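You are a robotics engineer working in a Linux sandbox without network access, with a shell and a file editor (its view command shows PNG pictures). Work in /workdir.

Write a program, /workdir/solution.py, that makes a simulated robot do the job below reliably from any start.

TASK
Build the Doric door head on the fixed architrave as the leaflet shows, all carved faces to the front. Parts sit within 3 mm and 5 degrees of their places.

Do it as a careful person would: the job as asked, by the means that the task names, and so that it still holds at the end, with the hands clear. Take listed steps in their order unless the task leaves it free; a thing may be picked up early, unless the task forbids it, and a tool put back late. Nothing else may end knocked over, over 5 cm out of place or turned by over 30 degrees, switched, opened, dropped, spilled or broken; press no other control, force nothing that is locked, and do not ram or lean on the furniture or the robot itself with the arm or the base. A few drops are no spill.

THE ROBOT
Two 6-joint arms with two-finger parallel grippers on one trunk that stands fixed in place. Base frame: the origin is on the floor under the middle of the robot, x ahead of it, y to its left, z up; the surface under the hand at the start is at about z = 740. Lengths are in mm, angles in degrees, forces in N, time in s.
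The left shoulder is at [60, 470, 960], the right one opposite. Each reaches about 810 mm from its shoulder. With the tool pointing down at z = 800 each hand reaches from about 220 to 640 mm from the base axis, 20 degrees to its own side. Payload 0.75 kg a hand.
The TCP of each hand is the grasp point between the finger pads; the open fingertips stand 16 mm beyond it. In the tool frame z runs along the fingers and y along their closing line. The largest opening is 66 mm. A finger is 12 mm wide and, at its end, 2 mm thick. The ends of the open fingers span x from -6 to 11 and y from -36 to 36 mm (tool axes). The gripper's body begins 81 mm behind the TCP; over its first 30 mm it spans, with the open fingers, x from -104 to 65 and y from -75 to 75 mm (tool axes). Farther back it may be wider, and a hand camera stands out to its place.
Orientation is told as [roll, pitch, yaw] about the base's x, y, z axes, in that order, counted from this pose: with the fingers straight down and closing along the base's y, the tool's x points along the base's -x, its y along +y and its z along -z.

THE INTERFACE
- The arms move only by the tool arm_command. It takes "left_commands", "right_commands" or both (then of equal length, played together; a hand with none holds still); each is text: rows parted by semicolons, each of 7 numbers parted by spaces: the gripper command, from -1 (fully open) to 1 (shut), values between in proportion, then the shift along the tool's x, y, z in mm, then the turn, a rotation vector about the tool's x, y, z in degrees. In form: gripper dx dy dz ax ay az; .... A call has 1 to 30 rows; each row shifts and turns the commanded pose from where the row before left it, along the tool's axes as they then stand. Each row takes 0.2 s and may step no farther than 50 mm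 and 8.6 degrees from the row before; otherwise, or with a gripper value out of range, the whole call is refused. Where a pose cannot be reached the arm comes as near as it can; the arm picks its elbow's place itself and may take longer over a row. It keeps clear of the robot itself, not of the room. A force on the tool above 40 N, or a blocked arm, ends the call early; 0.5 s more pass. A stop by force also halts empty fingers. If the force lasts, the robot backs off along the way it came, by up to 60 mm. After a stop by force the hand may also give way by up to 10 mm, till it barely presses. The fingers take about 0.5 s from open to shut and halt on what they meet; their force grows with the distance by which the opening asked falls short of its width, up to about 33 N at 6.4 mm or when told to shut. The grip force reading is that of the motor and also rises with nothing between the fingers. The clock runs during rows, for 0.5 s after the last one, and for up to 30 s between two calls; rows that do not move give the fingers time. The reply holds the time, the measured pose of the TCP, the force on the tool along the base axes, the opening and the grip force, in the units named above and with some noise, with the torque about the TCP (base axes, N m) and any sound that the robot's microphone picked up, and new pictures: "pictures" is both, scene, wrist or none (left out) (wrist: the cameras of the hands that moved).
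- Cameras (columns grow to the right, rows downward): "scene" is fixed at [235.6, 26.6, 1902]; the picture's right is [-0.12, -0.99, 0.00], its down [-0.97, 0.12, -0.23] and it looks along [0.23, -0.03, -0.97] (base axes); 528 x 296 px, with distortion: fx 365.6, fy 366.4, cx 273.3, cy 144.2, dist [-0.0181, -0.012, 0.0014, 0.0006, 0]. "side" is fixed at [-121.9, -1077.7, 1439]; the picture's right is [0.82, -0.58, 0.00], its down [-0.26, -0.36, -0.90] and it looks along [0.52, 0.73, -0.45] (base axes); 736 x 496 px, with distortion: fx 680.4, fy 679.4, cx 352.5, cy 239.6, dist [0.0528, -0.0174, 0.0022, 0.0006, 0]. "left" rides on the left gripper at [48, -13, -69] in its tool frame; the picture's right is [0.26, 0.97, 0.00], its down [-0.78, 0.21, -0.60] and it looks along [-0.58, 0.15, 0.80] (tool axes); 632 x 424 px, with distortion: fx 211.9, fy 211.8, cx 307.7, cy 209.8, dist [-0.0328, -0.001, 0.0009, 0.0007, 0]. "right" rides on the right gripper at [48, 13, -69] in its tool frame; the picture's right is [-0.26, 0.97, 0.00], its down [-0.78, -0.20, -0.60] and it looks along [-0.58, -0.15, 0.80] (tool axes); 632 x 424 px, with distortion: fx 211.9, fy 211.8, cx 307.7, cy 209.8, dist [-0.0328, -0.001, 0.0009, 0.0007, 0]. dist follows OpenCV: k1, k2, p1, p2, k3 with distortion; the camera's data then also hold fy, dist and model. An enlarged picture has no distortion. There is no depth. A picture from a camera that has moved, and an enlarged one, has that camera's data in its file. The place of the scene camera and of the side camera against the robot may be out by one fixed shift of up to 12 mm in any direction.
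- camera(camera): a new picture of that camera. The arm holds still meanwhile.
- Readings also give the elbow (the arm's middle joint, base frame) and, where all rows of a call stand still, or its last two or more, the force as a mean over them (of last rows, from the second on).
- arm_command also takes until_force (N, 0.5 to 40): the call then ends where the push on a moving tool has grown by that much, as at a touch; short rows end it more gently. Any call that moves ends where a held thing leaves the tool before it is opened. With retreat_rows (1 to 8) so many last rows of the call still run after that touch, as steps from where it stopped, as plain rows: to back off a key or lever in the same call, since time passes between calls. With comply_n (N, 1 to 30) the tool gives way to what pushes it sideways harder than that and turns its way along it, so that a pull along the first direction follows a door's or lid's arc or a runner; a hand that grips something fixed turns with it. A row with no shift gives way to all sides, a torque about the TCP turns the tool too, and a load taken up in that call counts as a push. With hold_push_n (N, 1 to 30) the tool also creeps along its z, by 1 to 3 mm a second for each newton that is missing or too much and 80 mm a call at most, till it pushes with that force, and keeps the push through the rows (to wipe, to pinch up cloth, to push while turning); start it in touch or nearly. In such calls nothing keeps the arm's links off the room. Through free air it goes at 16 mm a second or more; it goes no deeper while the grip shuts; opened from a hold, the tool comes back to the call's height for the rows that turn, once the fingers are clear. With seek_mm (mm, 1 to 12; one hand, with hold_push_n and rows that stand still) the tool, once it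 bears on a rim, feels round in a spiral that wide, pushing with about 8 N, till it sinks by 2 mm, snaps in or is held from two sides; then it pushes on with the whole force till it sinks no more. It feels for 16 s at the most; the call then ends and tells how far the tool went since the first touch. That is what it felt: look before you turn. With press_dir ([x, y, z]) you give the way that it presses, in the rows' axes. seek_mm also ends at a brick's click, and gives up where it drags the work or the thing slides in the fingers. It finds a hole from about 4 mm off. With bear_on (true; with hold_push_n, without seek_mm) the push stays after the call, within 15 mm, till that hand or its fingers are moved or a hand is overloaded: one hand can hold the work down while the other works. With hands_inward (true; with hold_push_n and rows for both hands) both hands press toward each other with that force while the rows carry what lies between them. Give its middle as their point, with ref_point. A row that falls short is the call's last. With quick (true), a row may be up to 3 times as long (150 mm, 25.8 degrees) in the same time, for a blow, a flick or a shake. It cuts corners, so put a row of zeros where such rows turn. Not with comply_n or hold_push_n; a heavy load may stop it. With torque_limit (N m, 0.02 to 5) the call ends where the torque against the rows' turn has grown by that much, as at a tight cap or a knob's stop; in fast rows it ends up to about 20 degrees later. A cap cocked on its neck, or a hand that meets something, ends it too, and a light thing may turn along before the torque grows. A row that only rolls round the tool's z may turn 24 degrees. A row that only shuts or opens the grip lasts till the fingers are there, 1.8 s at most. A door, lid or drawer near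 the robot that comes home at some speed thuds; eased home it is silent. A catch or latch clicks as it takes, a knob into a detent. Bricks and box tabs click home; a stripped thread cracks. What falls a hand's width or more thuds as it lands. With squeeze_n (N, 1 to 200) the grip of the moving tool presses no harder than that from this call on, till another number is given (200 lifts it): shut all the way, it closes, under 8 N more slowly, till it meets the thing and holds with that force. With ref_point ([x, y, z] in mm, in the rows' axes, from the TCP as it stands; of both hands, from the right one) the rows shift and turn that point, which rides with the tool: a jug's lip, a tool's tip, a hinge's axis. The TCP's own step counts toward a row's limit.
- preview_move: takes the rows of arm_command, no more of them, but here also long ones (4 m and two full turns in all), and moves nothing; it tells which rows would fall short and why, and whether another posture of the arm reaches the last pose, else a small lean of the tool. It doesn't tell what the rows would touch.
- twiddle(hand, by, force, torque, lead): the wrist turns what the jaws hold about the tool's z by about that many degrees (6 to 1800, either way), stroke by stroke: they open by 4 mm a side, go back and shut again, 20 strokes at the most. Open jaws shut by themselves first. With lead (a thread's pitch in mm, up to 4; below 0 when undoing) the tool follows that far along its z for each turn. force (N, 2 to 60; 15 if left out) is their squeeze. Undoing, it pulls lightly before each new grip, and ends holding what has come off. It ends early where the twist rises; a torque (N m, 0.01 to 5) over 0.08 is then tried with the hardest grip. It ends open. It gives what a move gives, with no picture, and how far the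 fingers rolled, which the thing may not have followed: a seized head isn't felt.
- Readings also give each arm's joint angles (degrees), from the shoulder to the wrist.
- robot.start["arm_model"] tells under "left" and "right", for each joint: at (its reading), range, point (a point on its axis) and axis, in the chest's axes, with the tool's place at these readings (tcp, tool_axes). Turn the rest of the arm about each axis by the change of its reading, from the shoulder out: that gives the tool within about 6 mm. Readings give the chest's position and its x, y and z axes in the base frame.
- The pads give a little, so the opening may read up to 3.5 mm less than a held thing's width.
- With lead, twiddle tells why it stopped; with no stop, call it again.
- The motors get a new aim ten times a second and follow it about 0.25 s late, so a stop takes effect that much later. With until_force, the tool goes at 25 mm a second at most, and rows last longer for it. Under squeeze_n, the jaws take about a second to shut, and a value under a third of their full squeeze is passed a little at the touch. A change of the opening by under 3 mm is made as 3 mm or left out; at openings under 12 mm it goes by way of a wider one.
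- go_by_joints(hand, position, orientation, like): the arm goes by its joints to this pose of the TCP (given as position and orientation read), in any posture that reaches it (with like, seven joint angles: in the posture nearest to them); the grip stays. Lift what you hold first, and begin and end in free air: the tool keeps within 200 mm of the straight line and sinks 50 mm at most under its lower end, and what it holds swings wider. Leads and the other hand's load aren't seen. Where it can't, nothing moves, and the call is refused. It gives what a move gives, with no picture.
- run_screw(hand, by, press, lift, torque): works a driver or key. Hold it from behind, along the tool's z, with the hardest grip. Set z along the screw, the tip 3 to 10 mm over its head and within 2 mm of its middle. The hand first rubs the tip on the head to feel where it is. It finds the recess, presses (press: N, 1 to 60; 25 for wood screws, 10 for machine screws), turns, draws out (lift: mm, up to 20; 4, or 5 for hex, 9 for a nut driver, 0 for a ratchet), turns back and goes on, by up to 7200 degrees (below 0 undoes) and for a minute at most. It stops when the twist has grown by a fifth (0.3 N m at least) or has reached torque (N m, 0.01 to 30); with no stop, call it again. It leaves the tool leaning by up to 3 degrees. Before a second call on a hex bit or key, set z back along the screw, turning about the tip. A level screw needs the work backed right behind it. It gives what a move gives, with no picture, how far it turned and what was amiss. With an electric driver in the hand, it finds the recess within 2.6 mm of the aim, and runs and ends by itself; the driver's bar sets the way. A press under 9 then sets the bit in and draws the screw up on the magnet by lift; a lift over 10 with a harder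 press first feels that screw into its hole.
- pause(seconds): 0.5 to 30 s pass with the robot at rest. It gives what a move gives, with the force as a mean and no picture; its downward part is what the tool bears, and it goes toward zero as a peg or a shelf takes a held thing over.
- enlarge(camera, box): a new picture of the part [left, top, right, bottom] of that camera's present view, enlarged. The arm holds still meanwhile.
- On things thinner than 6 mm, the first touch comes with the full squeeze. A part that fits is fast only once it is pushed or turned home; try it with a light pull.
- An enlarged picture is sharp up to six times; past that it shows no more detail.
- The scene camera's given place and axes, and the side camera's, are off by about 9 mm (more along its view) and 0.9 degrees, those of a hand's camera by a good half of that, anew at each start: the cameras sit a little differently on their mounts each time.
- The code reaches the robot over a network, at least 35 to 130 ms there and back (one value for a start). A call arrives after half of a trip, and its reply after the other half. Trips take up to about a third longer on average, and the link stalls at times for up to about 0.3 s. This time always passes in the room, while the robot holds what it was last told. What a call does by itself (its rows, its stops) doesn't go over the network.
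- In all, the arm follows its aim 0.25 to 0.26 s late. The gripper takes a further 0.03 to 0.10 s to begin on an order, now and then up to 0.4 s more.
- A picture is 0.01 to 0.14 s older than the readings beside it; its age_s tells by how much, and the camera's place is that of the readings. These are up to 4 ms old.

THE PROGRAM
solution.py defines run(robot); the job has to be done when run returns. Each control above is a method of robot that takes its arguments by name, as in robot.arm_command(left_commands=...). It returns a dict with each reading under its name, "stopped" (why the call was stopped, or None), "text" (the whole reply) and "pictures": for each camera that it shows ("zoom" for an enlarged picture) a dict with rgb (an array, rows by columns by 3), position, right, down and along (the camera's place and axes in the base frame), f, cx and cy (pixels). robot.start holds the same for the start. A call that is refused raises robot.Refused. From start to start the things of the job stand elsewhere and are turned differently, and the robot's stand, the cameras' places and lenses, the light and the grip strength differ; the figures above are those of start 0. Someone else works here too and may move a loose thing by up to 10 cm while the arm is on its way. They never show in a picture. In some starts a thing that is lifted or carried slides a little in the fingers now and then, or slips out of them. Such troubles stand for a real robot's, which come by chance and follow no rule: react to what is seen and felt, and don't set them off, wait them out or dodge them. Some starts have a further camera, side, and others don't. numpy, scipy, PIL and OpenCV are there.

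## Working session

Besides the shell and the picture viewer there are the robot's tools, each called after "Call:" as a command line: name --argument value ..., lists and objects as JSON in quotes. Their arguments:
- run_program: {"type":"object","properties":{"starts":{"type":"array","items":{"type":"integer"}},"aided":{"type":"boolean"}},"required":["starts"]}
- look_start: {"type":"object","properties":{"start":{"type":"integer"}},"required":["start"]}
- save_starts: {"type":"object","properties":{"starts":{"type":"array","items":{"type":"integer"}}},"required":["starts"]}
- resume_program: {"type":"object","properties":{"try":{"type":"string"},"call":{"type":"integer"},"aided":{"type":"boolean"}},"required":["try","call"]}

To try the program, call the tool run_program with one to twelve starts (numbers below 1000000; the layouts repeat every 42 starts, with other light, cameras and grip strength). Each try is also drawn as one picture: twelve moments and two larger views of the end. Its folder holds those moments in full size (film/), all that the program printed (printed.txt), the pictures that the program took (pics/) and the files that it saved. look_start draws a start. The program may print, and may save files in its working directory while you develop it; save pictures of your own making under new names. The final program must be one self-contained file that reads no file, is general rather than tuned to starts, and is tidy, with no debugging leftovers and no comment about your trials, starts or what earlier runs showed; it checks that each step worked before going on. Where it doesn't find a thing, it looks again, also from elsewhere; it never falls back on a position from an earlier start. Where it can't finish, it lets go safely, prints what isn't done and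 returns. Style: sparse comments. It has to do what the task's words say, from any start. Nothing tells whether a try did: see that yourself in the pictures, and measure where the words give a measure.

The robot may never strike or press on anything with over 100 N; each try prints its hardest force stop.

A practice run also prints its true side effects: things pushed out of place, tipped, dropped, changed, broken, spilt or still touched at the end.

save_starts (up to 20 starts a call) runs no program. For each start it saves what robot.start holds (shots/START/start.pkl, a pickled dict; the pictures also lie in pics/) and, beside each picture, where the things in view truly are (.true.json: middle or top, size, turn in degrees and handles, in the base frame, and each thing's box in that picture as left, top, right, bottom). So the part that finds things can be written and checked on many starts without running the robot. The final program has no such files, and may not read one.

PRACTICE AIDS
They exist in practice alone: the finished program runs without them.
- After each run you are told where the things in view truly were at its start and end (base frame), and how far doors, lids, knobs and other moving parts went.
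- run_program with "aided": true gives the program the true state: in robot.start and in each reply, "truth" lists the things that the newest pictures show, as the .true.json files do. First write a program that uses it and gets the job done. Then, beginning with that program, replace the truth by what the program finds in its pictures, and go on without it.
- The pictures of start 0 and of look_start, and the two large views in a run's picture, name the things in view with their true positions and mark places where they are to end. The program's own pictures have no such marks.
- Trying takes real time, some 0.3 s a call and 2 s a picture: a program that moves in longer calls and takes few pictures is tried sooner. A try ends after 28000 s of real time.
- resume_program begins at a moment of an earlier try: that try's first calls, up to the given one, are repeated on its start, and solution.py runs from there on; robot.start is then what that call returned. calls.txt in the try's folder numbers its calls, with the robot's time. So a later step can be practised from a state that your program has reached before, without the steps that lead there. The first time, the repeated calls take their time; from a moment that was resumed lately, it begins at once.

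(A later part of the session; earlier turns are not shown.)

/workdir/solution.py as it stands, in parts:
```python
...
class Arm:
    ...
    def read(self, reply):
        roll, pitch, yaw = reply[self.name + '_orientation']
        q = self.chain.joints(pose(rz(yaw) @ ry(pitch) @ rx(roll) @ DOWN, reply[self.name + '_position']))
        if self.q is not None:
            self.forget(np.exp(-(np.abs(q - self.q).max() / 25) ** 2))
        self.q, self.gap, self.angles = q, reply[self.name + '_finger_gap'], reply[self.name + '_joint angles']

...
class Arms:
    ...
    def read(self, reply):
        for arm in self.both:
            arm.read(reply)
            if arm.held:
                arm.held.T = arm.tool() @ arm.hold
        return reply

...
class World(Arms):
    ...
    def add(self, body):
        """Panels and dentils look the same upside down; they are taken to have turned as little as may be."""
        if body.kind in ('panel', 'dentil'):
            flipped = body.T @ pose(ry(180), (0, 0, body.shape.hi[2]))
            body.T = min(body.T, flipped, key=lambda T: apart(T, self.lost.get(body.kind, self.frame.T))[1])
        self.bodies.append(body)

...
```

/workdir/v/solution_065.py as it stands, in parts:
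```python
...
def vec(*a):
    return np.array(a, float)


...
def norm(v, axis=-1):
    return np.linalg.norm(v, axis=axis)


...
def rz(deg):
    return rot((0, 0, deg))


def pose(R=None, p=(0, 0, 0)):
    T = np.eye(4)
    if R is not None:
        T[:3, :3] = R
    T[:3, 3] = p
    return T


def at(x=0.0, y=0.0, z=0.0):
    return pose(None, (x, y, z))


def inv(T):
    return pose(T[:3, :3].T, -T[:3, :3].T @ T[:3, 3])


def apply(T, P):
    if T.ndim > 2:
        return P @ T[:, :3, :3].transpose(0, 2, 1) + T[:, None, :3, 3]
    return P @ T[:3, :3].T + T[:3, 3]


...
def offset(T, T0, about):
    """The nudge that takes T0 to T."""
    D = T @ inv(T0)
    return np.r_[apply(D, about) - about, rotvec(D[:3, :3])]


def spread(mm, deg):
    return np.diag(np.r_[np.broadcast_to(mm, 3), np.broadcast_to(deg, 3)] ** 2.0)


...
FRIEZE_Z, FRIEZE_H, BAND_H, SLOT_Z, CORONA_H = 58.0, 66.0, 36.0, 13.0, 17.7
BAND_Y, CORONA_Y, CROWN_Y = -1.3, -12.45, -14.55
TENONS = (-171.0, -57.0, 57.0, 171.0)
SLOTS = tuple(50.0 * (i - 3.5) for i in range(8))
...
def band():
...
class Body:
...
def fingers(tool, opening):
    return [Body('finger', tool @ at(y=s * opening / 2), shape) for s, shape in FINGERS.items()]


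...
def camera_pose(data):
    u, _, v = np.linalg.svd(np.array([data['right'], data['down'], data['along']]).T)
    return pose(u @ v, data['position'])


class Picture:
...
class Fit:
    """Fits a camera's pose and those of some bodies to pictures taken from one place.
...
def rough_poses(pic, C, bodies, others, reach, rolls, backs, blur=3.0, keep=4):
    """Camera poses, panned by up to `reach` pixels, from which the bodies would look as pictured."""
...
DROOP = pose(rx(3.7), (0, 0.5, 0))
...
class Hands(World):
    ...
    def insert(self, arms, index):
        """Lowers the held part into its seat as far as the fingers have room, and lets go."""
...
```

View /workdir/v/last1.png

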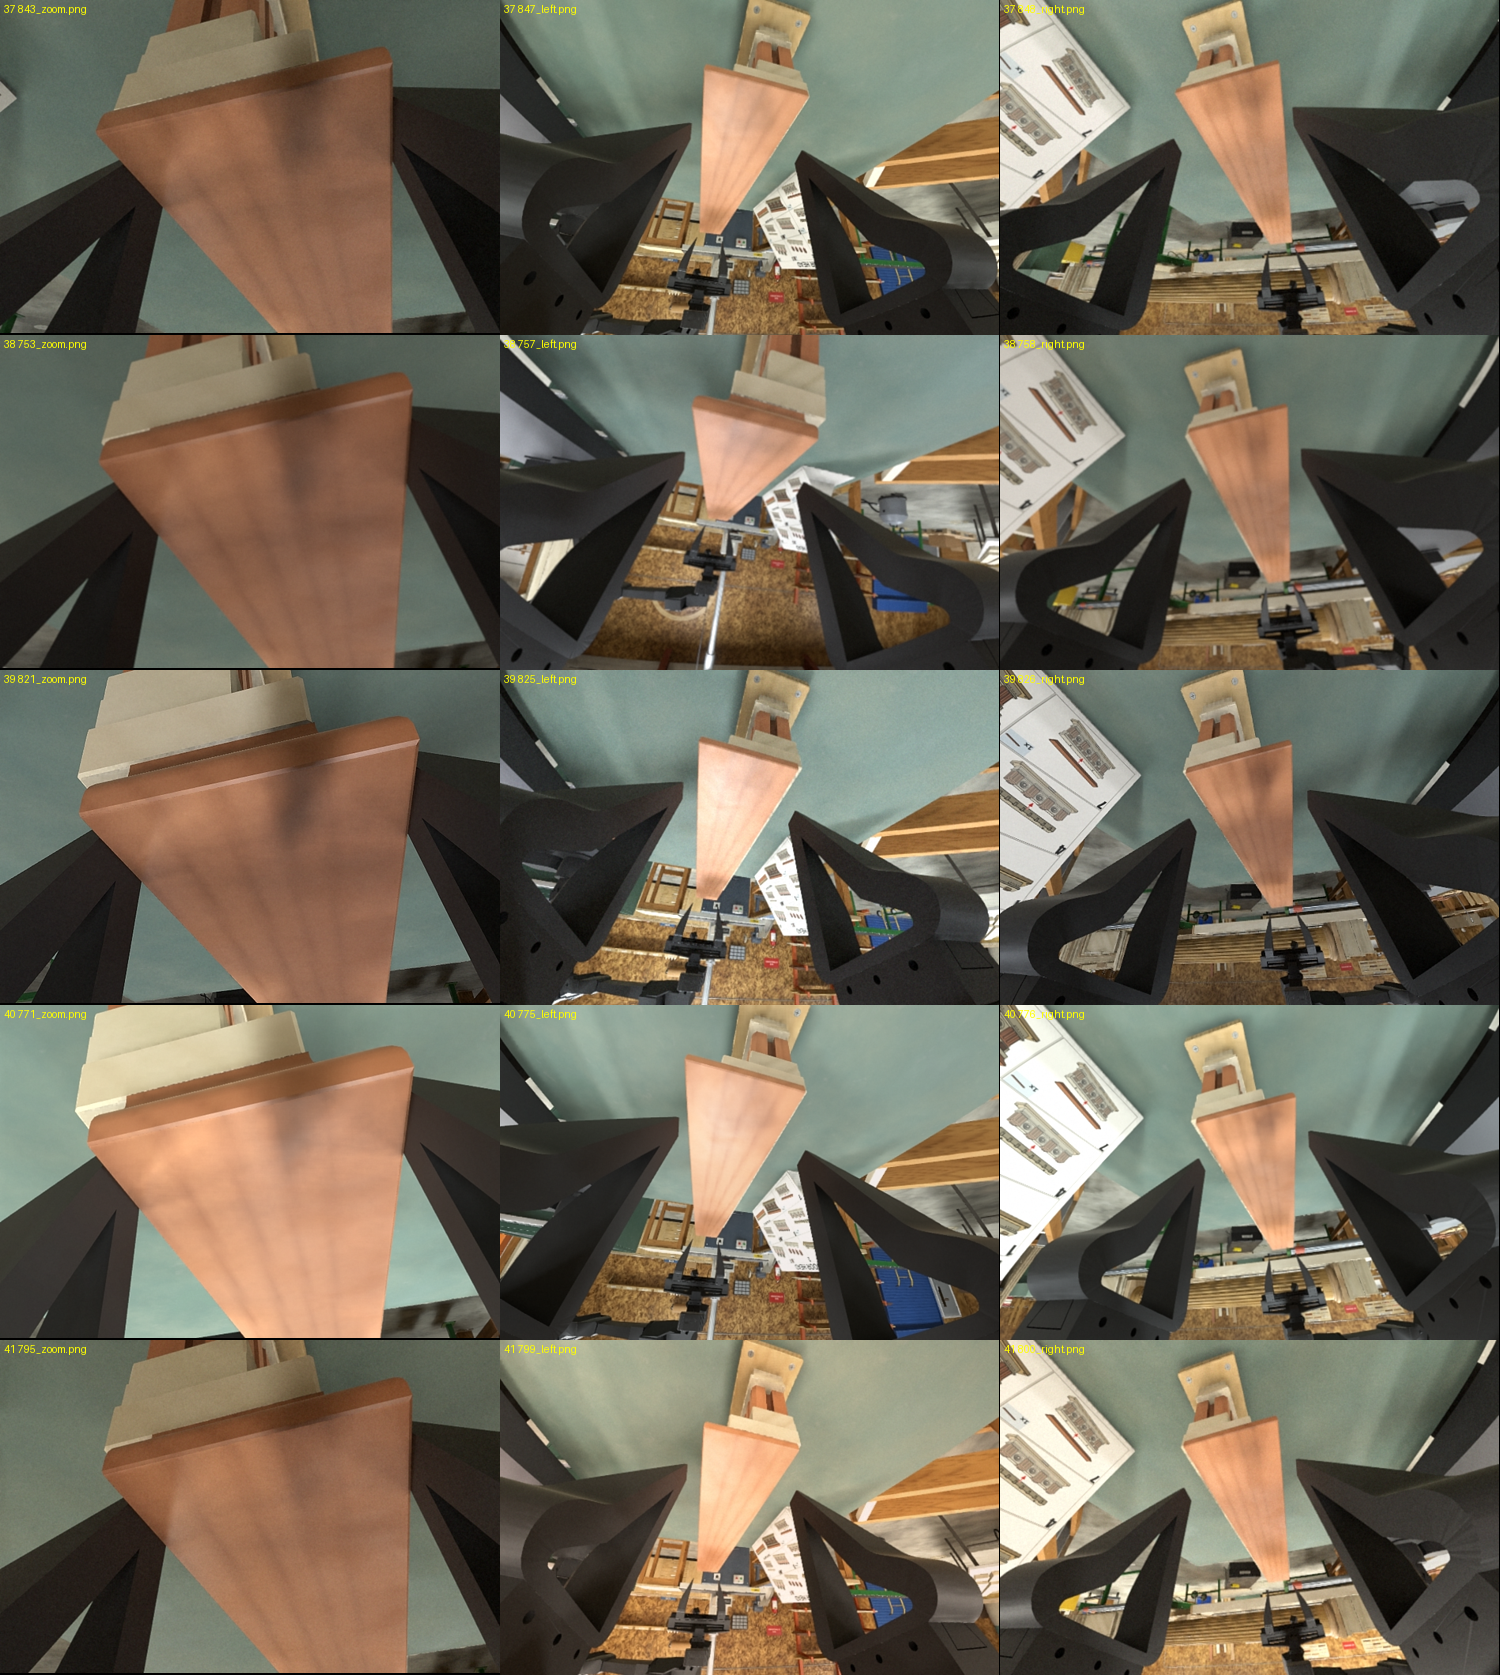

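```bash
cd /workdir && sed -n 256,400p src/handling.py; sed -n 276,296p src/world.py
```

```text
    def insert(self, arms, index):
        """Lowers the held part into its seat as far as the fingers have room, and lets go."""
        body = arms[0].held
        entry = ENTRY[body.kind]
        spots = own_spots(arms)

        def goals(height):
            return {arm: self.seat_pose(body.kind, index) @ at(0, AIM_Y.get(body.kind, 0), height) @ inv(arm.hold) for arm in arms}

        def points():
            return {arm: apply(arm.hold, spots[arm]) for arm in arms}

        def errors():
            return {arm: offset(T, arm.tool(), apply(arm.tool(), points()[arm])) for arm, T in goals(0).items()}

        def measure():
            over = raised(self.seat_pose(body.kind, index), entry - 12)
            feet = {arm: body.shape.P[(body.shape.P[:, 2] < 23) & (np.abs(body.shape.P[:, 0] - spots[arm][0]) < 70)] for arm in arms}
            self.check_holds(arms, {arm: np.vstack([apply(arm.tool() @ arm.hold, P), apply(over, P)]) for arm, P in feet.items()})

        def feel():
            """Presses lightly and steers while the part bears on the rim."""
            for push in (None, 1, 1, 1.5, 1.5, 1.5, 0):
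                paths = {}
                for arm, e in errors().items():
                    note('   feel', arm.name[0], e + (0, 0, entry, 0, 0, 0))  #D
                    if -e[2] > entry - 2.5:
                        e[:3] = *(e[:2] * (1 if push is None else 1.5)), e[2] + entry - 4 if push is None else -push
                        change = arm.correction(e, apply(arm.tool(), points()[arm]), np.diag(1 / vec(0.2, 0.2, 0.6, 0.5, 0.5, 0.5)))
                        paths[arm] = [arm.q + change / 2, arm.q + change]
                if not paths or push == 0:
                    return not paths
                self.follow(paths)

        def rub(radius):
            ring = [at(*(rz(45 * k)[:2, 0] * radius * min(k, 16 - k, 3) / 3), -1) for k in range(1, 17)]
            self.follow({arm: [arm.joints(D @ arm.tool()) for D in ring] for arm in arms}, learn=0)
            note('   rub', [e + (0, 0, entry, 0, 0, 0) for e in errors().values()])  #D
            return all(-e[2] < entry - 2.5 for e in errors().values())

        def is_in():
            if body.kind == 'dentil':
                # too little of it shows in its slot, so the depth that the hand gets to has to tell
                self.glide(goals(entry - 12), 4, learn=0)
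                note('   in', [e + (0, 0, entry, 0, 0, 0) for e in errors().values()])  #D
                return all(-e[2] < entry - 4.5 for e in errors().values())
            measure()
            note('   in', [e + (0, 0, entry, 0, 0, 0) for e in errors().values()])  #D
            reach = 33 * RAD * (body.kind == 'panel')
            return all(norm(e[:2]) < 4 and reach * abs(e[3]) - e[2] < entry - 1 and norm(e[3:]) < 5 for e in errors().values())

        def lowest():
            seat, obstacles = self.seat_pose(body.kind, index), self.obstacles(arms)
            for stop in STOPS.get(body.kind, (0,)):
                low, least = body.moved(raised(seat, stop or 3)), 1.1 if body.kind == 'panel' else -0.5
                if all(np.isfinite(held_as(arm).costs(arm, low, obstacles, entry + 5 - stop, least)[0]) for arm in arms):
                    return stop
            raise Setback('the %s cannot be seated as it is held' % body.kind)

        def lower(stop):
            """False if the part goes astray on the way, or nothing bears it where its seat should."""
            if entry - stop > 30:
                self.glide(goals(entry - 12), 4, learn=0)
                if not is_in():
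                    return False
            for extra in (3, 6, 10, 14):
                self.glide(goals(stop - extra + 3 * (stop > 0)), 5, learn=0)
                note('   down', list(errors().values()))  #D
                if all(-e[2] < stop + (3 if stop else 1.2) for e in errors().values()):
                    break
                if extra > 3:
                    rub(1.5)
            hidden = body.kind in ('panel', 'dentil')
            return (hidden or is_in()) and all(e[2] < 4.5 for e in errors().values())

        measure()
        for attempt in range(5):
            stop = lowest()
            note('INSERT', body.kind, index, stop)  #D
            self.glide(goals(entry + 5), 6)
            free = np.isfinite(self.settle(goals(entry + 5), (1, 1, 3), 1.0, np.eye(3), points(), 2))
            measure()
            free = free and np.isfinite(self.settle(goals(entry + 4), (0.5, 0.5, 2.5), 0.7, np.eye(3), points(), 3))
            if free and (feel() or rub(2 + 0.5 * attempt)) and is_in() and lower(stop):
                break
            for arm in arms:
                arm.bias = np.zeros(6)
            self.rise(arms, max(entry + 7 + e[2] for e in errors().values()) if free else 12)
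            measure()
        else:
            raise Setback('the %s does not go in' % body.kind)
        self.let_go(arms)
        misses = []
        for arm in arms:
            self.look(arm, skip=body)
            misses.append(self.miss(body, index, spots[arm]))
        if max(misses) > 1:
            self.confirm(body, index, arms)
        body.seat = index

    def press(self, body, index):
        """Pushes a part that sticks on the way into its seat home with the shut fingers; False if they have no room."""
        seat, poses = self.seat_pose(body.kind, index), PRESSES[body.kind]
        obstacles, low = self.obstacles(self.both, body), body.moved(seat)
        height = max(body.T[2, 3] - seat[2, 3], 0)
        costs = np.array([poses.costs(arm, low, obstacles, height + 20) for arm in self.both])
        if np.isinf(costs.min()):
            return False
        side, g = np.unravel_index(costs.argmin(), costs.shape)
        arm, end = self.both[side], seat @ poses.T[g]
        note('PRESS', body.kind, index, height, arm.name, costs.min(), end[:3, 2])  #D
        arm.opening = 0
        self.travel(arm, raised(end, height + 20))
        self.look(arm, skip=body)
        self.glide({arm: raised(end, height + 3)}, 6)
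        if self.settle({arm: raised(end, height + 3)}, (1.2, 1.2, 2.5), 2, np.eye(3)) < 3:
            self.glide({arm: raised(end, -14)}, 4, learn=0)
            note('   pressed', offset(end, arm.tool(), apply(arm.tool(), PAD)))  #D
        arm.bias = np.zeros(6)
        self.rise([arm], height + 25)
        return True

    def tolerance(self, kind, index):
        return 1 + 0.12 * min(self.reseated[kind, index], 2)

    def confirm(self, body, index, arms):
        """Looks from the front whether a part sits in its seat; if it doesn't, it counts as loose."""
        body.seat = None
        for rank in range(2):
            misses = []
            for arm, spot in own_spots(arms).items():
                target = apply(self.seat_pose(body.kind, index), spot + body.shape.middle)
                self.watch(arm, target, rank)
                self.look(arm, target + lattice((0,), (-60, 60), (-50, 70)), body)
                misses.append(self.miss(body, index, spot))
            if max(misses) < self.tolerance(body.kind, index):
                body.seat = index
                return
        if np.isinf(min(misses)):
            self.lose(body, 'the %s is not seen in its seat')
        self.reseated[body.kind, index] += 1
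        raise Setback('the %s is not seated' % body.kind)
                if score > 0.33 and view.slide(body, tint, 3)[0] > 0.27:
                    return body
        return None

    def miss(self, body, index, spot=(0, 0, 0)):
        """How far, against what is allowed, the last look shows a spot of a part from its seat; infinite if it isn't seen."""
        (seat, cov), last = self.rest(body.kind, index), body.T
        guesses = [raised(seat, h) for h in np.arange(3, ENTRY[body.kind] + 3, 4)] + [last, raised(last, -4)]
        body.T = seat
        snug = self.inspect(body, 2 * cov)
        snug_pose, body.T = body.T, seat
        free = self.inspect(body, spread(2, 2), guesses)
        note('  MISS', body.kind, index, snug.score, snug.support, offset(snug_pose, seat, apply(seat, vec(*spot))), free.score, free.support, offset(body.T, seat, apply(seat, vec(*spot))))  #D
        if snug.score > 0.27 and (snug.support > 0.8 * free.support or body.T[2, 3] < seat[2, 3] + 0.5):
            body.T = snug_pose
        elif free.score < 0.25:
            body.T = last
            return np.inf
        e = offset(body.T, seat, apply(seat, vec(*spot)))
        return max(norm(e[:3]) / 2.3, norm(e[3:]) / 4)
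```

```bash
cd /workdir && cat dev/harness.py; sed -n 15,90p src/world.py; sed -n 173,258p src/world.py
```

```text
import sys,os,time,traceback;sys.path.insert(0,'/workdir/dev')
from spy import *
import notes
from job import *
from draw import overlay
class Stop(Exception): pass
def start(robot,spy=True,base=0,until=None,limit=99):
    r=Spy(robot) if spy else robot;notes.LOG['f']=open('log.txt','w');n=[0];f=open('seen.pkl','wb')
    def keep(tag,pics,C=None,bodies=None,extra=None):
        if tag=='state':
            save(pics,r,base)
            if until and until(pics): raise Stop
            return
        if tag=='setback':
            note('SETBACK',r.n+base,str(pics).replace('a move was stopped: stopped ','')[:110]);n[0]+=1
            if not isinstance(pics,Setback): note(traceback.format_exc())
            if n[0]>=limit: raise Stop
            return
        if tag=='survey': cv2.imwrite('survey%d.jpg'%r.n,overlay(pics,C,bodies)[...,::-1]);return
        d=dict(tag=tag,n=r.n,k=len(pics),C=C,bodies=[(b.kind,b.T.copy(),b.seat) for b in bodies])
        if tag=='look': d.update(arm=extra.name,tool=extra.tool(),gap=extra.gap,q=extra.q,x=extra.x,held=bodies.index(extra.held) if extra.held else None);notes.note('   #',r.n)
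        pickle.dump(d,f);f.flush()
    notes.LOG['keep']=keep
    return r
def save(J,r,base=0):
    J.robot=None;s=J.__dict__.pop('sight',None);pickle.dump(J,open('state%d.pkl'%(r.n+base),'wb'));J.robot=r;J.sight=s;note('SAVED',r.n+base,'t',r.t,'real',r.real,'cpu',time.process_time())
def restore(path,r):
    J=pickle.load(open(path,'rb'));J.robot=r
    for b in J.bodies: b.shape=SHAPES[b.kind];b.__dict__.setdefault('doubtful',False)
    if 'eye' not in J.__dict__:
        first=pickle.load(open(os.path.dirname(path)+'/calls.pkl','rb'))[2]
        if 'scene' in first['pictures']: J.eye=vec(*first['pictures']['scene']['position'])
    for k,v in Job(R0).__dict__.items(): J.__dict__.setdefault(k,v)
    for a in J.both: a.calibrated=True
    return J
class R0: start=pickle.load(open('/workdir/shots/0/start.pkl','rb'))
def drive(robot,state=None,limit=14,until=None,before=None):
    base=int(state.split('state')[-1][:-4]) if state else 0;r=start(robot,True,base,until,limit)
    J=restore('/workdir/runs/'+state,r) if state else Job(r)
    try:
        if before: before(J)
        J.work();J.finish();note('DONE',J.undone())
    except Stop: note('DONE stopped')
    except Exception: note(traceback.format_exc())
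    save(J,r,base)
def dropper(p,seed=0,kinds=None,lo=0.1):
    "practice only: lets carried parts fall, to exercise the recovery"
    def before(J):
        import random
        R=random.Random(seed+int(abs(J.robot.start['left_position'][0])*10));cls=type(J);carry=cls.carry;follow=cls.follow;S={}
        def my_carry(self,arms,T):
            S['on']=arms if R.random()<p and (not kinds or arms[0].held.kind in kinds) else None
            try: return carry(self,arms,T)
            finally: S['on']=None
        def my_follow(self,paths,rest=1,learn=1.0):
            arms=S.get('on')
            if not arms or rest!=2 or arms[0] not in paths: return follow(self,paths,rest,learn)
            S['on']=None;n=len(paths[arms[0]]);k=max(1,int(R.uniform(lo,1.05)*n));arm=R.choice(arms)
            follow(self,{a:P[:k] for a,P in paths.items()},0)
            body=arm.held;note('DROPPED',body.kind,body.middle,k,n)
            held={a:a.held for a in self.both}
            for a in self.both: a.held=None
            self.grip({arm:66},3);self.grip({arm:0},1)
            for a in self.both: a.held=held[a]
            raise Setback('test drop')
        cls.carry=my_carry;cls.follow=my_follow
    return before

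def stock(J):
    try: J.take_stock()
    except Setback as e: note('SETBACK',e); J.take_stock()
def front(J):
    out=[]
    for arm in J.both:
        spot=apply(J.seat_pose('corona'),vec(-170*arm.side,-29,12));J.watch(arm,spot);J.look(arm,spot+lattice((0,),(-60,60),(-45,45)))
        (w,z),C=J.sight
        out.append(cv2.resize(np.ascontiguousarray(z.rgb[::-1,::-1,::-1]),(760,510)))
    cv2.imwrite('front.png',np.hstack(out));raise Stop
SMALL, TWO_FACED = ('triglyph', 'panel', 'dentil'), ('triglyph', 'corona', 'crown')


class World(Arms):
    """The poses of all things, kept up to date from the scene camera and the hands' cameras."""

    def __init__(self, robot):
        super().__init__(robot)
        self.fix, self.frame, self.bodies, self.sight, self.lost = np.eye(4), None, [], None, {}
        self.reseated, self.audited, self.searches = Counter(), set(), 0
        self.eye = vec(*robot.start['pictures']['scene']['position'])

    def parts(self, kind):
        return [b for b in self.bodies if b.kind == kind]

    def loose(self, *kinds):
        return [b for b in self.bodies if b.kind in kinds and b.seat is None]

    def seated(self, kind, index=0):
        return next((b for b in self.parts(kind) if b.seat == index), None)

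    def remove(self, body):
        self.bodies.remove(body)
        self.lost[body.kind] = body.T

    def add(self, body):
        """Panels and dentils look the same upside down; they are taken to have turned as little as may be."""
        if body.kind in ('panel', 'dentil'):
            flipped = body.T @ pose(ry(180), (0, 0, body.shape.hi[2]))
            body.T = min(body.T, flipped, key=lambda T: apart(T, self.lost.get(body.kind, self.frame.T))[1])
        self.bodies.append(body)

    def free_seats(self, kind):
        return [i for i in range(COUNTS[kind]) if not self.seated(kind, i)]

    def seat_pose(self, kind, index=0, ideal=False):
        def under(other, k=0):
            body = None if ideal else self.seated(other, k)
            return body.T if body else self.seat_pose(other, k, True)

        if kind == 'triglyph':
            return self.frame.T @ at(TENONS[index], 0, FRIEZE_Z)
        if kind == 'panel':
            a, b = (apply(inv(self.frame.T) @ under('triglyph', index + k), vec(x, 0, 0)) for k, x in ((0, 22), (1, -22)))
            return self.frame.T @ pose(rz((b - a)[1] / (b - a)[0] / RAD), np.r_[(a + b)[:2] / 2, FRIEZE_Z])
        if kind == 'band':
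            return self.frame.T @ at(0, BAND_Y, FRIEZE_Z + FRIEZE_H)
        if kind == 'dentil':
            return under('band') @ at(SLOTS[index], -21.4, SLOT_Z)
        return under('band') @ at(0, CORONA_Y, BAND_H) if kind == 'corona' else under('corona') @ at(0, CROWN_Y, CORONA_H)

    def entered(self, body):
        """The free seat that a part has gone some way into, or None."""
        for index in self.free_seats(body.kind):
            off = apply(body.T, body.shape.corners) - apply(self.seat_pose(body.kind, index), body.shape.corners)
            if norm(off[:, :2]).max() < 6 and -6 < off[:, 2].mean() < 0.8 * ENTRY[body.kind]:
                return index
        return None

    def rest(self, kind, index, ideal=False):
        """The pose of a seated part and its covariance; a dentil hangs forward in its slot."""
        T = self.seat_pose(kind, index, ideal)
        if kind == 'dentil':
            return T @ DROOP, spread((0.3, 0.3, 0.15), (0.3, 0.8, 0.4))
        return T, spread((0.3, 0.3, 0.15), (0.05, 0.2, 0.08) if kind in BOARDS else 0.3)

    def obstacles(self, arms, without=None):
        fixtures = [apply(self.both[0].base(), box(-200, 188, -700, 700, 0, 836))]
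        for arm in self.both:
            (x, y, _), side = arm.chain.shoulder, arm.side
            fixtures.append(apply(arm.base(), box(x - 100, x + 100, y - 100, y + 100, 0, 1020)))
            if arm not in arms:
                fixtures.append(apply(arm.base(), box(x - 100, x + 85, 120 * side, y, 0, 1350)))
        return Obstacles([b for b in self.bodies if b is not without and all(b is not arm.held for arm in arms)], fixtures)

    def first_survey(self):
    def refit(self, body, pics, C, others, cov, guesses=(), sigmas=(3, 2, 1.3, 0.8)):
        """Fits one body anew, also turned round if its faces can be mistaken."""
        def fitted(T):
            guess = body.moved(T)
            return Fit(pics, C, None, [guess], {guess: (T, cov)}, others, sigmas)

        fit = max(map(fitted, [body.T, *guesses]), key=lambda f: f.support)
        if body.kind in TWO_FACED and body.facing < 30 and fit.score > 0.15:
            other = fitted(fit.bodies[0].T @ HALF_TURN)
            body.facing += fit.support - other.support
            note('   facing', body.kind, fit.support, other.support, body.facing)  #D
            if body.facing < 0:
                fit, body.facing = other, -body.facing
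        note('  refit', body.kind, fit.score, int(sum(fit.count.values())), offset(fit.bodies[0].T, body.T, body.middle))  #D
        if fit.score > 0.2:
            body.T = fit.bodies[0].T
        return fit

    def look(self, arm, focus=None, skip=None):
        """Corrects the arm's calibration by the things that its camera sees; `focus` points get an enlarged picture."""
        pics = [Picture(self.robot.camera(camera=arm.name)['pictures'][arm.name])]
        wide = pics[0]
        arm.q = arm.chain.joints(wide.given @ inv(arm.lens))
        C, doubt, _ = arm.expect(arm.q)
        if focus is not None:
            uv = np.clip(wide.project(apply(inv(C), focus)), 0, wide.size)
            size = np.round(wide.size * max(((np.ptp(uv, axis=0) + 30) / wide.size).max(), 0.3))
            corner = np.clip(np.round((uv.min(0) + uv.max(0) - size) / 2), 0, wide.size - size)
            if size[0] < 0.8 * wide.size[0]:
                pics.append(Picture(self.robot.enlarge(camera=arm.name, box=np.r_[corner, corner + size].astype(int).tolist())['pictures']['zoom']))
        if arm.held:
            arm.held.T = arm.tool() @ arm.hold
        marks = [b for b in self.bodies if b.kind != 'leaflet' and b is not skip and all(b is not a.held for a in self.both)]
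        others = [b for b in self.bodies if b not in marks] + [f for a in self.both for f in fingers(a.tool(), a.gap)]
        priors = {b: (b.T, spread((0.9, 0.9, 0.1), (0.2, 0.2, 1.0))) if b.seat is None else self.rest(b.kind, b.seat, True)
                  for b in marks if b is not self.frame}
        d = np.sqrt(np.diag(doubt))
        blur = wide.f[0] * np.hypot(d[:3].max() / 250, d[3:].max() * RAD)
        starts = [C]
        if blur > 2.5:
            starts += rough_poses(wide, C, marks, others, 2.2 * blur + 6, d[3:].max() * vec(-1.6, -0.8, 0, 0.8, 1.6), d[:3].max() * vec(-1.2, 0, 1.2))
        sigmas = (5, 4, 3, 2.2, 1.5, 1) if blur > 2.5 else (2.5, 1.6, 1.0, 0.8)
        fit = max((Fit([wide], start, (C, doubt), marks, priors, others, sigmas, 150) for start in starts), key=lambda f: f.support)
        if len(pics) > 1 or blur > 2.5:
            fit = Fit(pics, fit.C, (C, doubt), marks, priors, others, (2, 1.4, 1.0, 0.8), 300)
        good = fit.score > 0.25 and fit.support > 5
        note('  look', arm.name[0], 'blur', blur, 'score', fit.score, int(sum(fit.count.values())), offset(fit.C, C, C[:3, 3]),  #D
             [b.kind[0] + '%.0f' % (100 * fit.scores[b]) for b in marks if fit.count[b] > 30 and fit.scores[b] < 0.25])  #D
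        if good:
            arm.learn(arm.q, fit.C, fit.cov[:6, :6])
            for b in marks:
                if b.seat is not None and fit.count[b] > 100:
                    b.T = fit.T[b]
        self.sight = pics, arm.tool() @ arm.mount()
        keep('look', pics, self.sight[1], self.bodies, arm)  #D
        return good

    def surroundings(self, body):
        return [b for b in self.bodies if b is not body] + [f for a in self.both for f in fingers(a.tool(), a.gap)]

    def likeliest(self, body, guesses, cov, count=10):
        """Those of many rough poses that suit the last look best, each drawn to the edges there."""
        (pic, *_), C = self.sight
        others = [b for b in self.surroundings(body) if b.kind == 'finger' or b.shape.depth(apply(inv(b.T), body.middle)) < 60]

        def support(T):
            outline = Outline(pic, C, [body.moved(T)], others, 6.0, 100)
            if len(outline.who) < 10:
                return 0
            outline.search(12)
            outline.match(5)
            return (outline.fit - 0.25).sum()

        rough = [body.moved(T) for T in sorted(guesses, key=support)[-2 * count:]]
        fits = [Fit([pic], C, None, [b], {b: (b.T, cov)}, others, (6, 4, 3, 2), 100) for b in rough]
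        return [fit.bodies[0].T for fit in sorted(fits, key=lambda f: f.support)[-3:]]

    def inspect(self, body, cov, guesses=()):
        """Fits a body to the pictures of the last look."""
        others, (pics, C) = self.surroundings(body), self.sight
        fit = self.refit(body, pics[:1], C, others, cov, guesses)
        if len(pics) > 1 and fit.score > 0.2:
            fit = self.refit(body, pics, C, others, cov, (), (2, 1.4, 1.0, 0.8))
        keep('inspect', pics, C, [body], others)  #D
        return fit
```

```bash
cd /workdir && grep -nE '#' solution.py | cut -c1-170; echo ---; grep -nE 'print\(|open\(|import |truth|pickle|sleep' solution.py; echo ---; grep -niE 'start [0-9]|trial|earlier|debug|todo' solution.py; echo ---; python - <<'E'
import ast,re,collections
s=open('/workdir/solution.py').read();t=ast.parse(s)
words=collections.Counter(re.findall(r'\w+',s))
names=set()
for n in ast.walk(t):
    if isinstance(n,(ast.FunctionDef,ast.ClassDef)):names.add(n.name)
    if isinstance(n,ast.Name) and isinstance(n.ctx,ast.Store):names.add(n.id)
    if isinstance(n,ast.Attribute) and isinstance(n.ctx,ast.Store):names.add(n.attr)
    if isinstance(n,ast.alias):names.add(n.asname or n.name)
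print('used once:',[n for n in names if words[n]<2])
for f in ast.walk(t):
    if isinstance(f,ast.FunctionDef):
        st={n.id for n in ast.walk(f) if isinstance(n,ast.Name) and isinstance(n.ctx,ast.Store)}|{a.arg for a in f.args.args}
        ld={n.id for n in ast.walk(f) if isinstance(n,ast.Name) and isinstance(n.ctx,ast.Load)}
        u=st-ld-{'_','self'}
        if u:print(f.name,f.lineno,u)
print('longest',sorted(len(l) for l in s.split('\n'))[-5:])
E
```

```text
21:# ---------------------------------------------------------------- poses (4 x 4, mm and degrees)
158:# ---------------------------------------------------------------- part models (x across, front towards -y, z up)
230:        # gentle creases and those of a chamfer that faces down show only on the outline
371:# ---------------------------------------------------------------- fitting the models to edges in pictures
440:            # of edges that fall together in the picture, one counts
480:        # parallel model edges close by compete for the same picture edge
604:# ---------------------------------------------------------------- the arms: calibration and control
617:    # joint offsets, camera mount, base, and joint errors that hold only near one posture
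797:# ---------------------------------------------------------------- the view from above
839:            # each picture has its own exposure; channels that are cut off get the wide picture's colour
974:# ---------------------------------------------------------------- room for the hand
1036:# ---------------------------------------------------------------- grasps
1155:# ---------------------------------------------------------------- paths
1228:# ---------------------------------------------------------------- what stands where
1506:# ---------------------------------------------------------------- moving, picking and placing
1644:        # the few edges of a dentil are easily mistaken for one another, so it is sought near to how it was taken
1793:                # too little of it shows in its slot, so the depth that the hand gets to has to tell
1889:# ---------------------------------------------------------------- the job
---
6:from collections import Counter
7:from itertools import product
9:import cv2
10:import numpy as np
11:from scipy.spatial.transform import Rotation
12:from scipy.optimize import linear_sum_assignment
13:from scipy.spatial import ConvexHull, cKDTree
2261:                print('Setback:', setback)
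2276:                print('Setback:', setback)
2278:        print('Not seated: ' + left if left else 'The door head is built.')
---
---
used once: ['run', 'scores']
longest [138, 138, 148, 150, 150]
```

```bash
cd /workdir && sed -n '/^class Fit/,$p' src/vision.py; cat runs/067_start32/pics/759_left.json | head -c 700; echo; grep -n "def expect" -A14 src/arms.py; grep -n "def mount" -A6 src/arms.py
```

```text
class Fit:
    """Fits a camera's pose and those of some bodies to pictures taken from one place.

    `camera` and the values of `priors` are an expected pose and its covariance; bodies without one stay put.
    """

    def __init__(self, pics, C, camera, bodies, priors, others=(), sigmas=(2.5, 1.6, 1.0, 0.8), most=400):
        self.C, self.bodies = C, [b.moved(b.T) for b in bodies]
        for turn, sigma in enumerate(sigmas):
            if turn in (0, len(sigmas) // 2):
                self.outlines = [Outline(p, self.C, self.bodies, others, 4.0, most) for p in pics]
                self.outlines = [o for o in self.outlines if len(o.who)]
            for o in self.outlines:
                o.search(int(2.5 * sigma + 2))
            for _ in range(4):
                self.improve(sigma, camera, [priors.get(b) for b in bodies])
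        count, hits = np.zeros(len(bodies)), np.zeros(len(bodies))
        for o in self.outlines:
            o.match(0.9)
            count += np.bincount(o.who, minlength=len(bodies))
            hits += np.bincount(o.who, o.fit, len(bodies))
        self.score, self.support = hits.sum() / max(count.sum(), 1), hits.sum() - 0.2 * count.sum()
        self.T, self.count = {b: c.T for b, c in zip(bodies, self.bodies)}, dict(zip(bodies, count))
        self.scores = dict(zip(bodies, hits / np.maximum(count, 1)))

    def improve(self, sigma, camera, priors):
        free = [k for k, prior in enumerate(priors) if prior]
        poses = [self.C] + [self.bodies[k].T for k in free]
        middles = np.array([b.middle for b in self.bodies])
        pivots = [self.C[:3, 3]] + [middles[k] for k in free]
        H, g = np.zeros((6 * len(poses),) * 2), np.zeros(6 * len(poses))
        for o in self.outlines:
            d, w = o.match(sigma)
            pull, X = o.pull() @ self.C[:3, :3].T, apply(self.C, o.Q)
            own = np.c_[pull, np.cross(X - middles[o.who], pull) * RAD]
            J = np.hstack([-np.c_[pull, np.cross(X - pivots[0], pull) * RAD]] + [own * (o.who == k)[:, None] for k in free])
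            w = w / (2 * max(sigma, 1.0)) ** 2
            H += J.T @ (J * w[:, None])
            g += J.T @ (w * d)
        for i, (expected, cov) in enumerate([camera or (self.C, 1e-12 * np.eye(6))] + [priors[k] for k in free]):
            block, W = slice(6 * i, 6 * i + 6), np.linalg.inv(cov)
            H[block, block] += W
            g[block] -= W @ offset(poses[i], expected, pivots[i])
        self.cov = np.linalg.inv(H)
        poses = [nudge(T, d, about) for T, d, about in zip(poses, 1.2 * (self.cov @ g).reshape(-1, 6), pivots)]
        self.C = poses[0]
        for k, T in zip(free, poses[1:]):
            self.bodies[k].T = T
        for o in self.outlines:
            o.place(self.C, self.bodies)


def edge_maps(pic, blur, small):
    """Per edge direction: how much of an edge, and of a step in redness, lies near each pixel."""
    xx, xy, yy = ((a * b).sum(2) for a, b in ((pic.gx, pic.gx), (pic.gx, pic.gy), (pic.gy, pic.gy)))
    red_x, red_y = (cv2.Sobel(pic.red, -1, a, b, scale=1 / 8) for a, b in ((1, 0), (0, 1)))
    maps = []
    for w in np.arange(8, dtype='f4') * np.float32(np.pi / 8):
        c, s = np.cos(w), np.sin(w)
        power = np.maximum(c * c * xx + 2 * c * s * xy + s * s * yy, 0)
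        facing = np.square(np.square(power / (xx + yy + 1e-9)))
        both = np.dstack([facing * power / (power + (6 * pic.grain) ** 2), facing * (c * red_x + s * red_y)])
        both = cv2.resize(both, None, fx=1 / small, fy=1 / small, interpolation=cv2.INTER_AREA)
        edge, step = cv2.split(cv2.GaussianBlur(both, (0, 0), blur / small) * blur)
        maps.append(np.dstack([edge - cv2.blur(edge, (int(8 * blur / small) | 1,) * 2), np.clip(2.5 * step, -0.6, 0.6)]))
    return np.array(maps)


def rough_poses(pic, C, bodies, others, reach, rolls, backs, blur=3.0, keep=4):
    """Camera poses, panned by up to `reach` pixels, from which the bodies would look as pictured."""
    o = Outline(pic, C, bodies, others, 5.0, 120)
    if len(o.who) < 12:
        return []
    small = 2
    maps = edge_maps(pic, blur, small)
    some = np.random.default_rng(0).permutation(len(o.who))[:450]
    angle = np.round(np.arctan2(o.normal[some, 1], o.normal[some, 0]) / np.pi * 8).astype(int) % 16
    step = (o.step * o.known)[some] * np.where(angle < 8, 1, -1)
    Q, uv = o.Q[some], o.uv[some]
    z = unit(np.median(Q, 0))
    x = unit(np.cross([0, 1, 0], z))
    axes = np.array([x, np.cross(z, x), z])
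    slopes = [(pic.project(Q @ rot(0.1 * a).T) - uv) * 10 for a in axes] + [pic.project(Q + z) - uv]
    g = np.arange(-int(reach / blur), int(reach / blur) + 1) * blur / pic.f[0] / RAD
    pans = np.array([p for p in product(g, g) if np.hypot(*p) <= 1.05 * g[-1]])
    panned = (pans[:, :1, None] * slopes[0] + pans[:, 1:, None] * slopes[1]).astype('f4') / small
    h, w = maps.shape[1:3]
    found = []
    for roll, back in product(rolls, backs):
        u, v = (panned + ((uv + roll * slopes[2] + back * slopes[3] + 0.5) / small).astype('f4')).astype('i4').transpose(2, 0, 1)
        seen = (u >= 0) & (u < w) & (v >= 0) & (v < h)
        got = maps.reshape(-1, 2)[np.where(seen, (angle % 8 * h + v) * w + u, 0)]
        score = ((got[..., 0] + 3 * got[..., 1] * step) * seen).mean(1)
        found += [(score[i], *pans[i], roll, back) for i in np.argsort(-score)[:40]]
    best = []
    for f in np.array(sorted(found, reverse=True)):
        if len(best) < keep and all(norm(f[1:3] - other[1:3]) * RAD * pic.f[0] > 2.2 * blur for other in best):
            best.append(f)
    return [C @ inv(pose(rot(f[1:4] @ axes), f[4] * z)) for f in best]
{"position": [526.3, 256.9, 1026.3], "right": [0.9758, 0.2185, -0.0101], "down": [0.1378, -0.5784, 0.8041], "along": [0.1699, -0.786, -0.5944], "f": 211.9, "cx": 307.7, "cy": 209.8, "fy": 211.8, "dist": [-0.0328, -0.001, 0.0009, 0.0007, 0], "model": "radial", "age_s": 0.085}
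55:    def expect(self, q):
56-        """The camera's pose at these readings, its covariance and its slope against the calibration."""
57-        T = self.tool(q)
58-        C = T @ self.mount()
59-        J = self.chain.jacobian(q + self.x[:6], apply(inv(self.base()), C[:3, 3]))
60-        base = np.eye(6)
61-        base[:3, 3:] = np.cross(np.eye(3), C[:3, 3] - self.chain.shoulder).T * RAD
62-        H = np.hstack([J, np.kron(np.eye(2), T[:3, :3]), base, J])
63-        return C, H @ self.cov @ H.T + spread(0.15, 0.05), H
64-
65-    def learn(self, q, seen, seen_cov):
66-        C, S, H = self.expect(q)
67-        gain = self.cov @ H.T @ np.linalg.inv(S)
68-        change = gain @ offset(seen, C, C[:3, 3])
69-        self.x = self.x + change
52:    def mount(self):
53-        return nudge(self.lens, self.x[6:12], self.lens[:3, 3])
54-
55-    def expect(self, q):
56-        """The camera's pose at these readings, its covariance and its slope against the calibration."""
57-        T = self.tool(q)
58-        C = T @ self.mount()
```

```bash
cd /workdir && cat > dev/top.py <<'E'
"measures corona and crown in a run's last hand pictures, against the parts below them"
import sys,glob,json,re;sys.path.insert(0,'/workdir/v')
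from solution_065 import *
from PIL import Image
def load(p):
    d=json.load(open(p[:-4]+'.json'));d['rgb']=np.array(Image.open(p).convert('RGB'));return Picture(d)
for r in sorted(sum([glob.glob('/workdir/runs/'+p) for p in sys.argv[1:]],[])):
    ps=sorted(glob.glob(r+'/pics/*.png'),key=lambda p:int(p.split('/')[-1].split('_')[0]));out=r.split('/')[-1]
    for side,s in (('left',-1),('right',1)):
        i=max(k for k,p in enumerate(ps) if p.endswith(side+'.png'))
        pics=[load(ps[i])]+([load(ps[i+1])] if i+1<len(ps) and ps[i+1].endswith('zoom.png') else [])
        best=None
        for y0 in (-20,-120,80):
            F=pose(rz(-90),(570,y0,740));band=F@at(0,BAND_Y,FRIEZE_Z+FRIEZE_H);co=band@at(0,CORONA_Y,BAND_H);cr=co@at(0,CROWN_Y,CORONA_H)
            B=[Body('architrave',F),Body('band',band),Body('corona',co),Body('crown',cr)]+[Body('triglyph',F@at(x,0,FRIEZE_Z)) for x in TENONS]
            B+=[Body('panel',F@at(x,0,FRIEZE_Z)) for x in (-114,0,114)]+[Body('dentil',band@at(x,-21.4,SLOT_Z)@DROOP) for x in SLOTS]
            C=pics[0].given;doubt=spread(20,5)
            tool=C@inv(camera_pose(dict(position=[48,13*s,-69],right=[-.26*s,.97,0],down=[-.78,-.2*s,-.6],along=[-.58,-.15*s,.8])));fg=fingers(tool,66)
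            for st in rough_poses(pics[0],C,B,fg,50,vec(-6,-3,0,3,6),vec(-15,0,15),keep=6):
                f=Fit(pics[:1],st,(C,doubt),B,{},fg,(5,4,3,2.2,1.5,1),150)
                if best is None or f.support>best[0].support: best=f,B,fg
        f,B,fg=best
        pri={b:(b.T,spread((0.3,0.3,0.15),0.2)) for b in B[1:]};pri.update({b:(b.T,spread(2,0.5)) for b in B[2:4]})
        f=Fit(pics,f.C,(f.C,spread(4,2)),B,pri,fg,(3,2,1.4,1,0.8),400)
        out+=' | %s %.2f'%(side[0],f.score)
        for b in B[2:4]:
            e=offset(f.T[b],b.T,apply(b.T,vec(190*s,0,0)));out+=' %s %.1fmm z%+.1f %.1f°'%(b.kind[:3],norm(e[:3]),e[2],norm(e[3:]))
    print(out,flush=True)
E
timeout 550 python dev/top.py '067_*'
```

```text
067_start32 | l 0.57 cor 0.4mm z-0.1 0.0° cro 1.2mm z+0.7 0.2° | r 0.50 cor 0.3mm z-0.0 0.1° cro 1.4mm z-0.2 0.2°
067_start33 | l 0.52 cor 1.6mm z-0.5 0.3° cro 1.5mm z-0.7 0.4° | r 0.52 cor 0.6mm z-0.4 0.1° cro 1.7mm z-0.4 0.5°
067_start34 | l 0.53 cor 0.6mm z-0.3 0.1° cro 1.5mm z+0.3 0.1° | r 0.51 cor 0.4mm z-0.0 0.1° cro 0.9mm z+0.0 0.2°
067_start35 | l 0.55 cor 0.9mm z+0.0 0.0° cro 1.9mm z+0.0 0.7° | r 0.45 cor 1.2mm z+0.1 0.1° cro 1.5mm z-0.3 0.2°
067_start36 | l 0.48 cor 0.3mm z-0.2 0.0° cro 1.1mm z-0.4 0.4° | r 0.54 cor 0.5mm z-0.2 0.1° cro 1.4mm z+0.5 0.2°
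067_start37 | l 0.56 cor 0.7mm z-0.1 0.1° cro 2.0mm z+0.7 0.2° | r 0.48 cor 0.6mm z+0.5 0.1° cro 1.9mm z+1.3 0.3°
067_start38 | l 0.51 cor 0.6mm z+0.4 0.1° cro 1.2mm z-0.0 0.2° | r 0.45 cor 0.4mm z-0.2 0.0° cro 1.0mm z-0.3 0.1°
067_start39 | l 0.50 cor 0.3mm z+0.1 0.0° cro 0.8mm z+0.2 0.1° | r 0.53 cor 0.9mm z-0.5 0.1° cro 1.4mm z+0.4 0.2°
067_start40 | l 0.56 cor 0.9mm z-0.4 0.1° cro 2.3mm z+0.2 0.5° | r 0.54 cor 0.4mm z+0.2 0.1° cro 1.2mm z+0.3 0.3°
067_start41 | l 0.56 cor 0.3mm z+0.3 0.0° cro 0.9mm z+0.1 0.2° | r 0.46 cor 0.4mm z-0.3 0.1° cro 2.7mm z+1.6 0.2°
```

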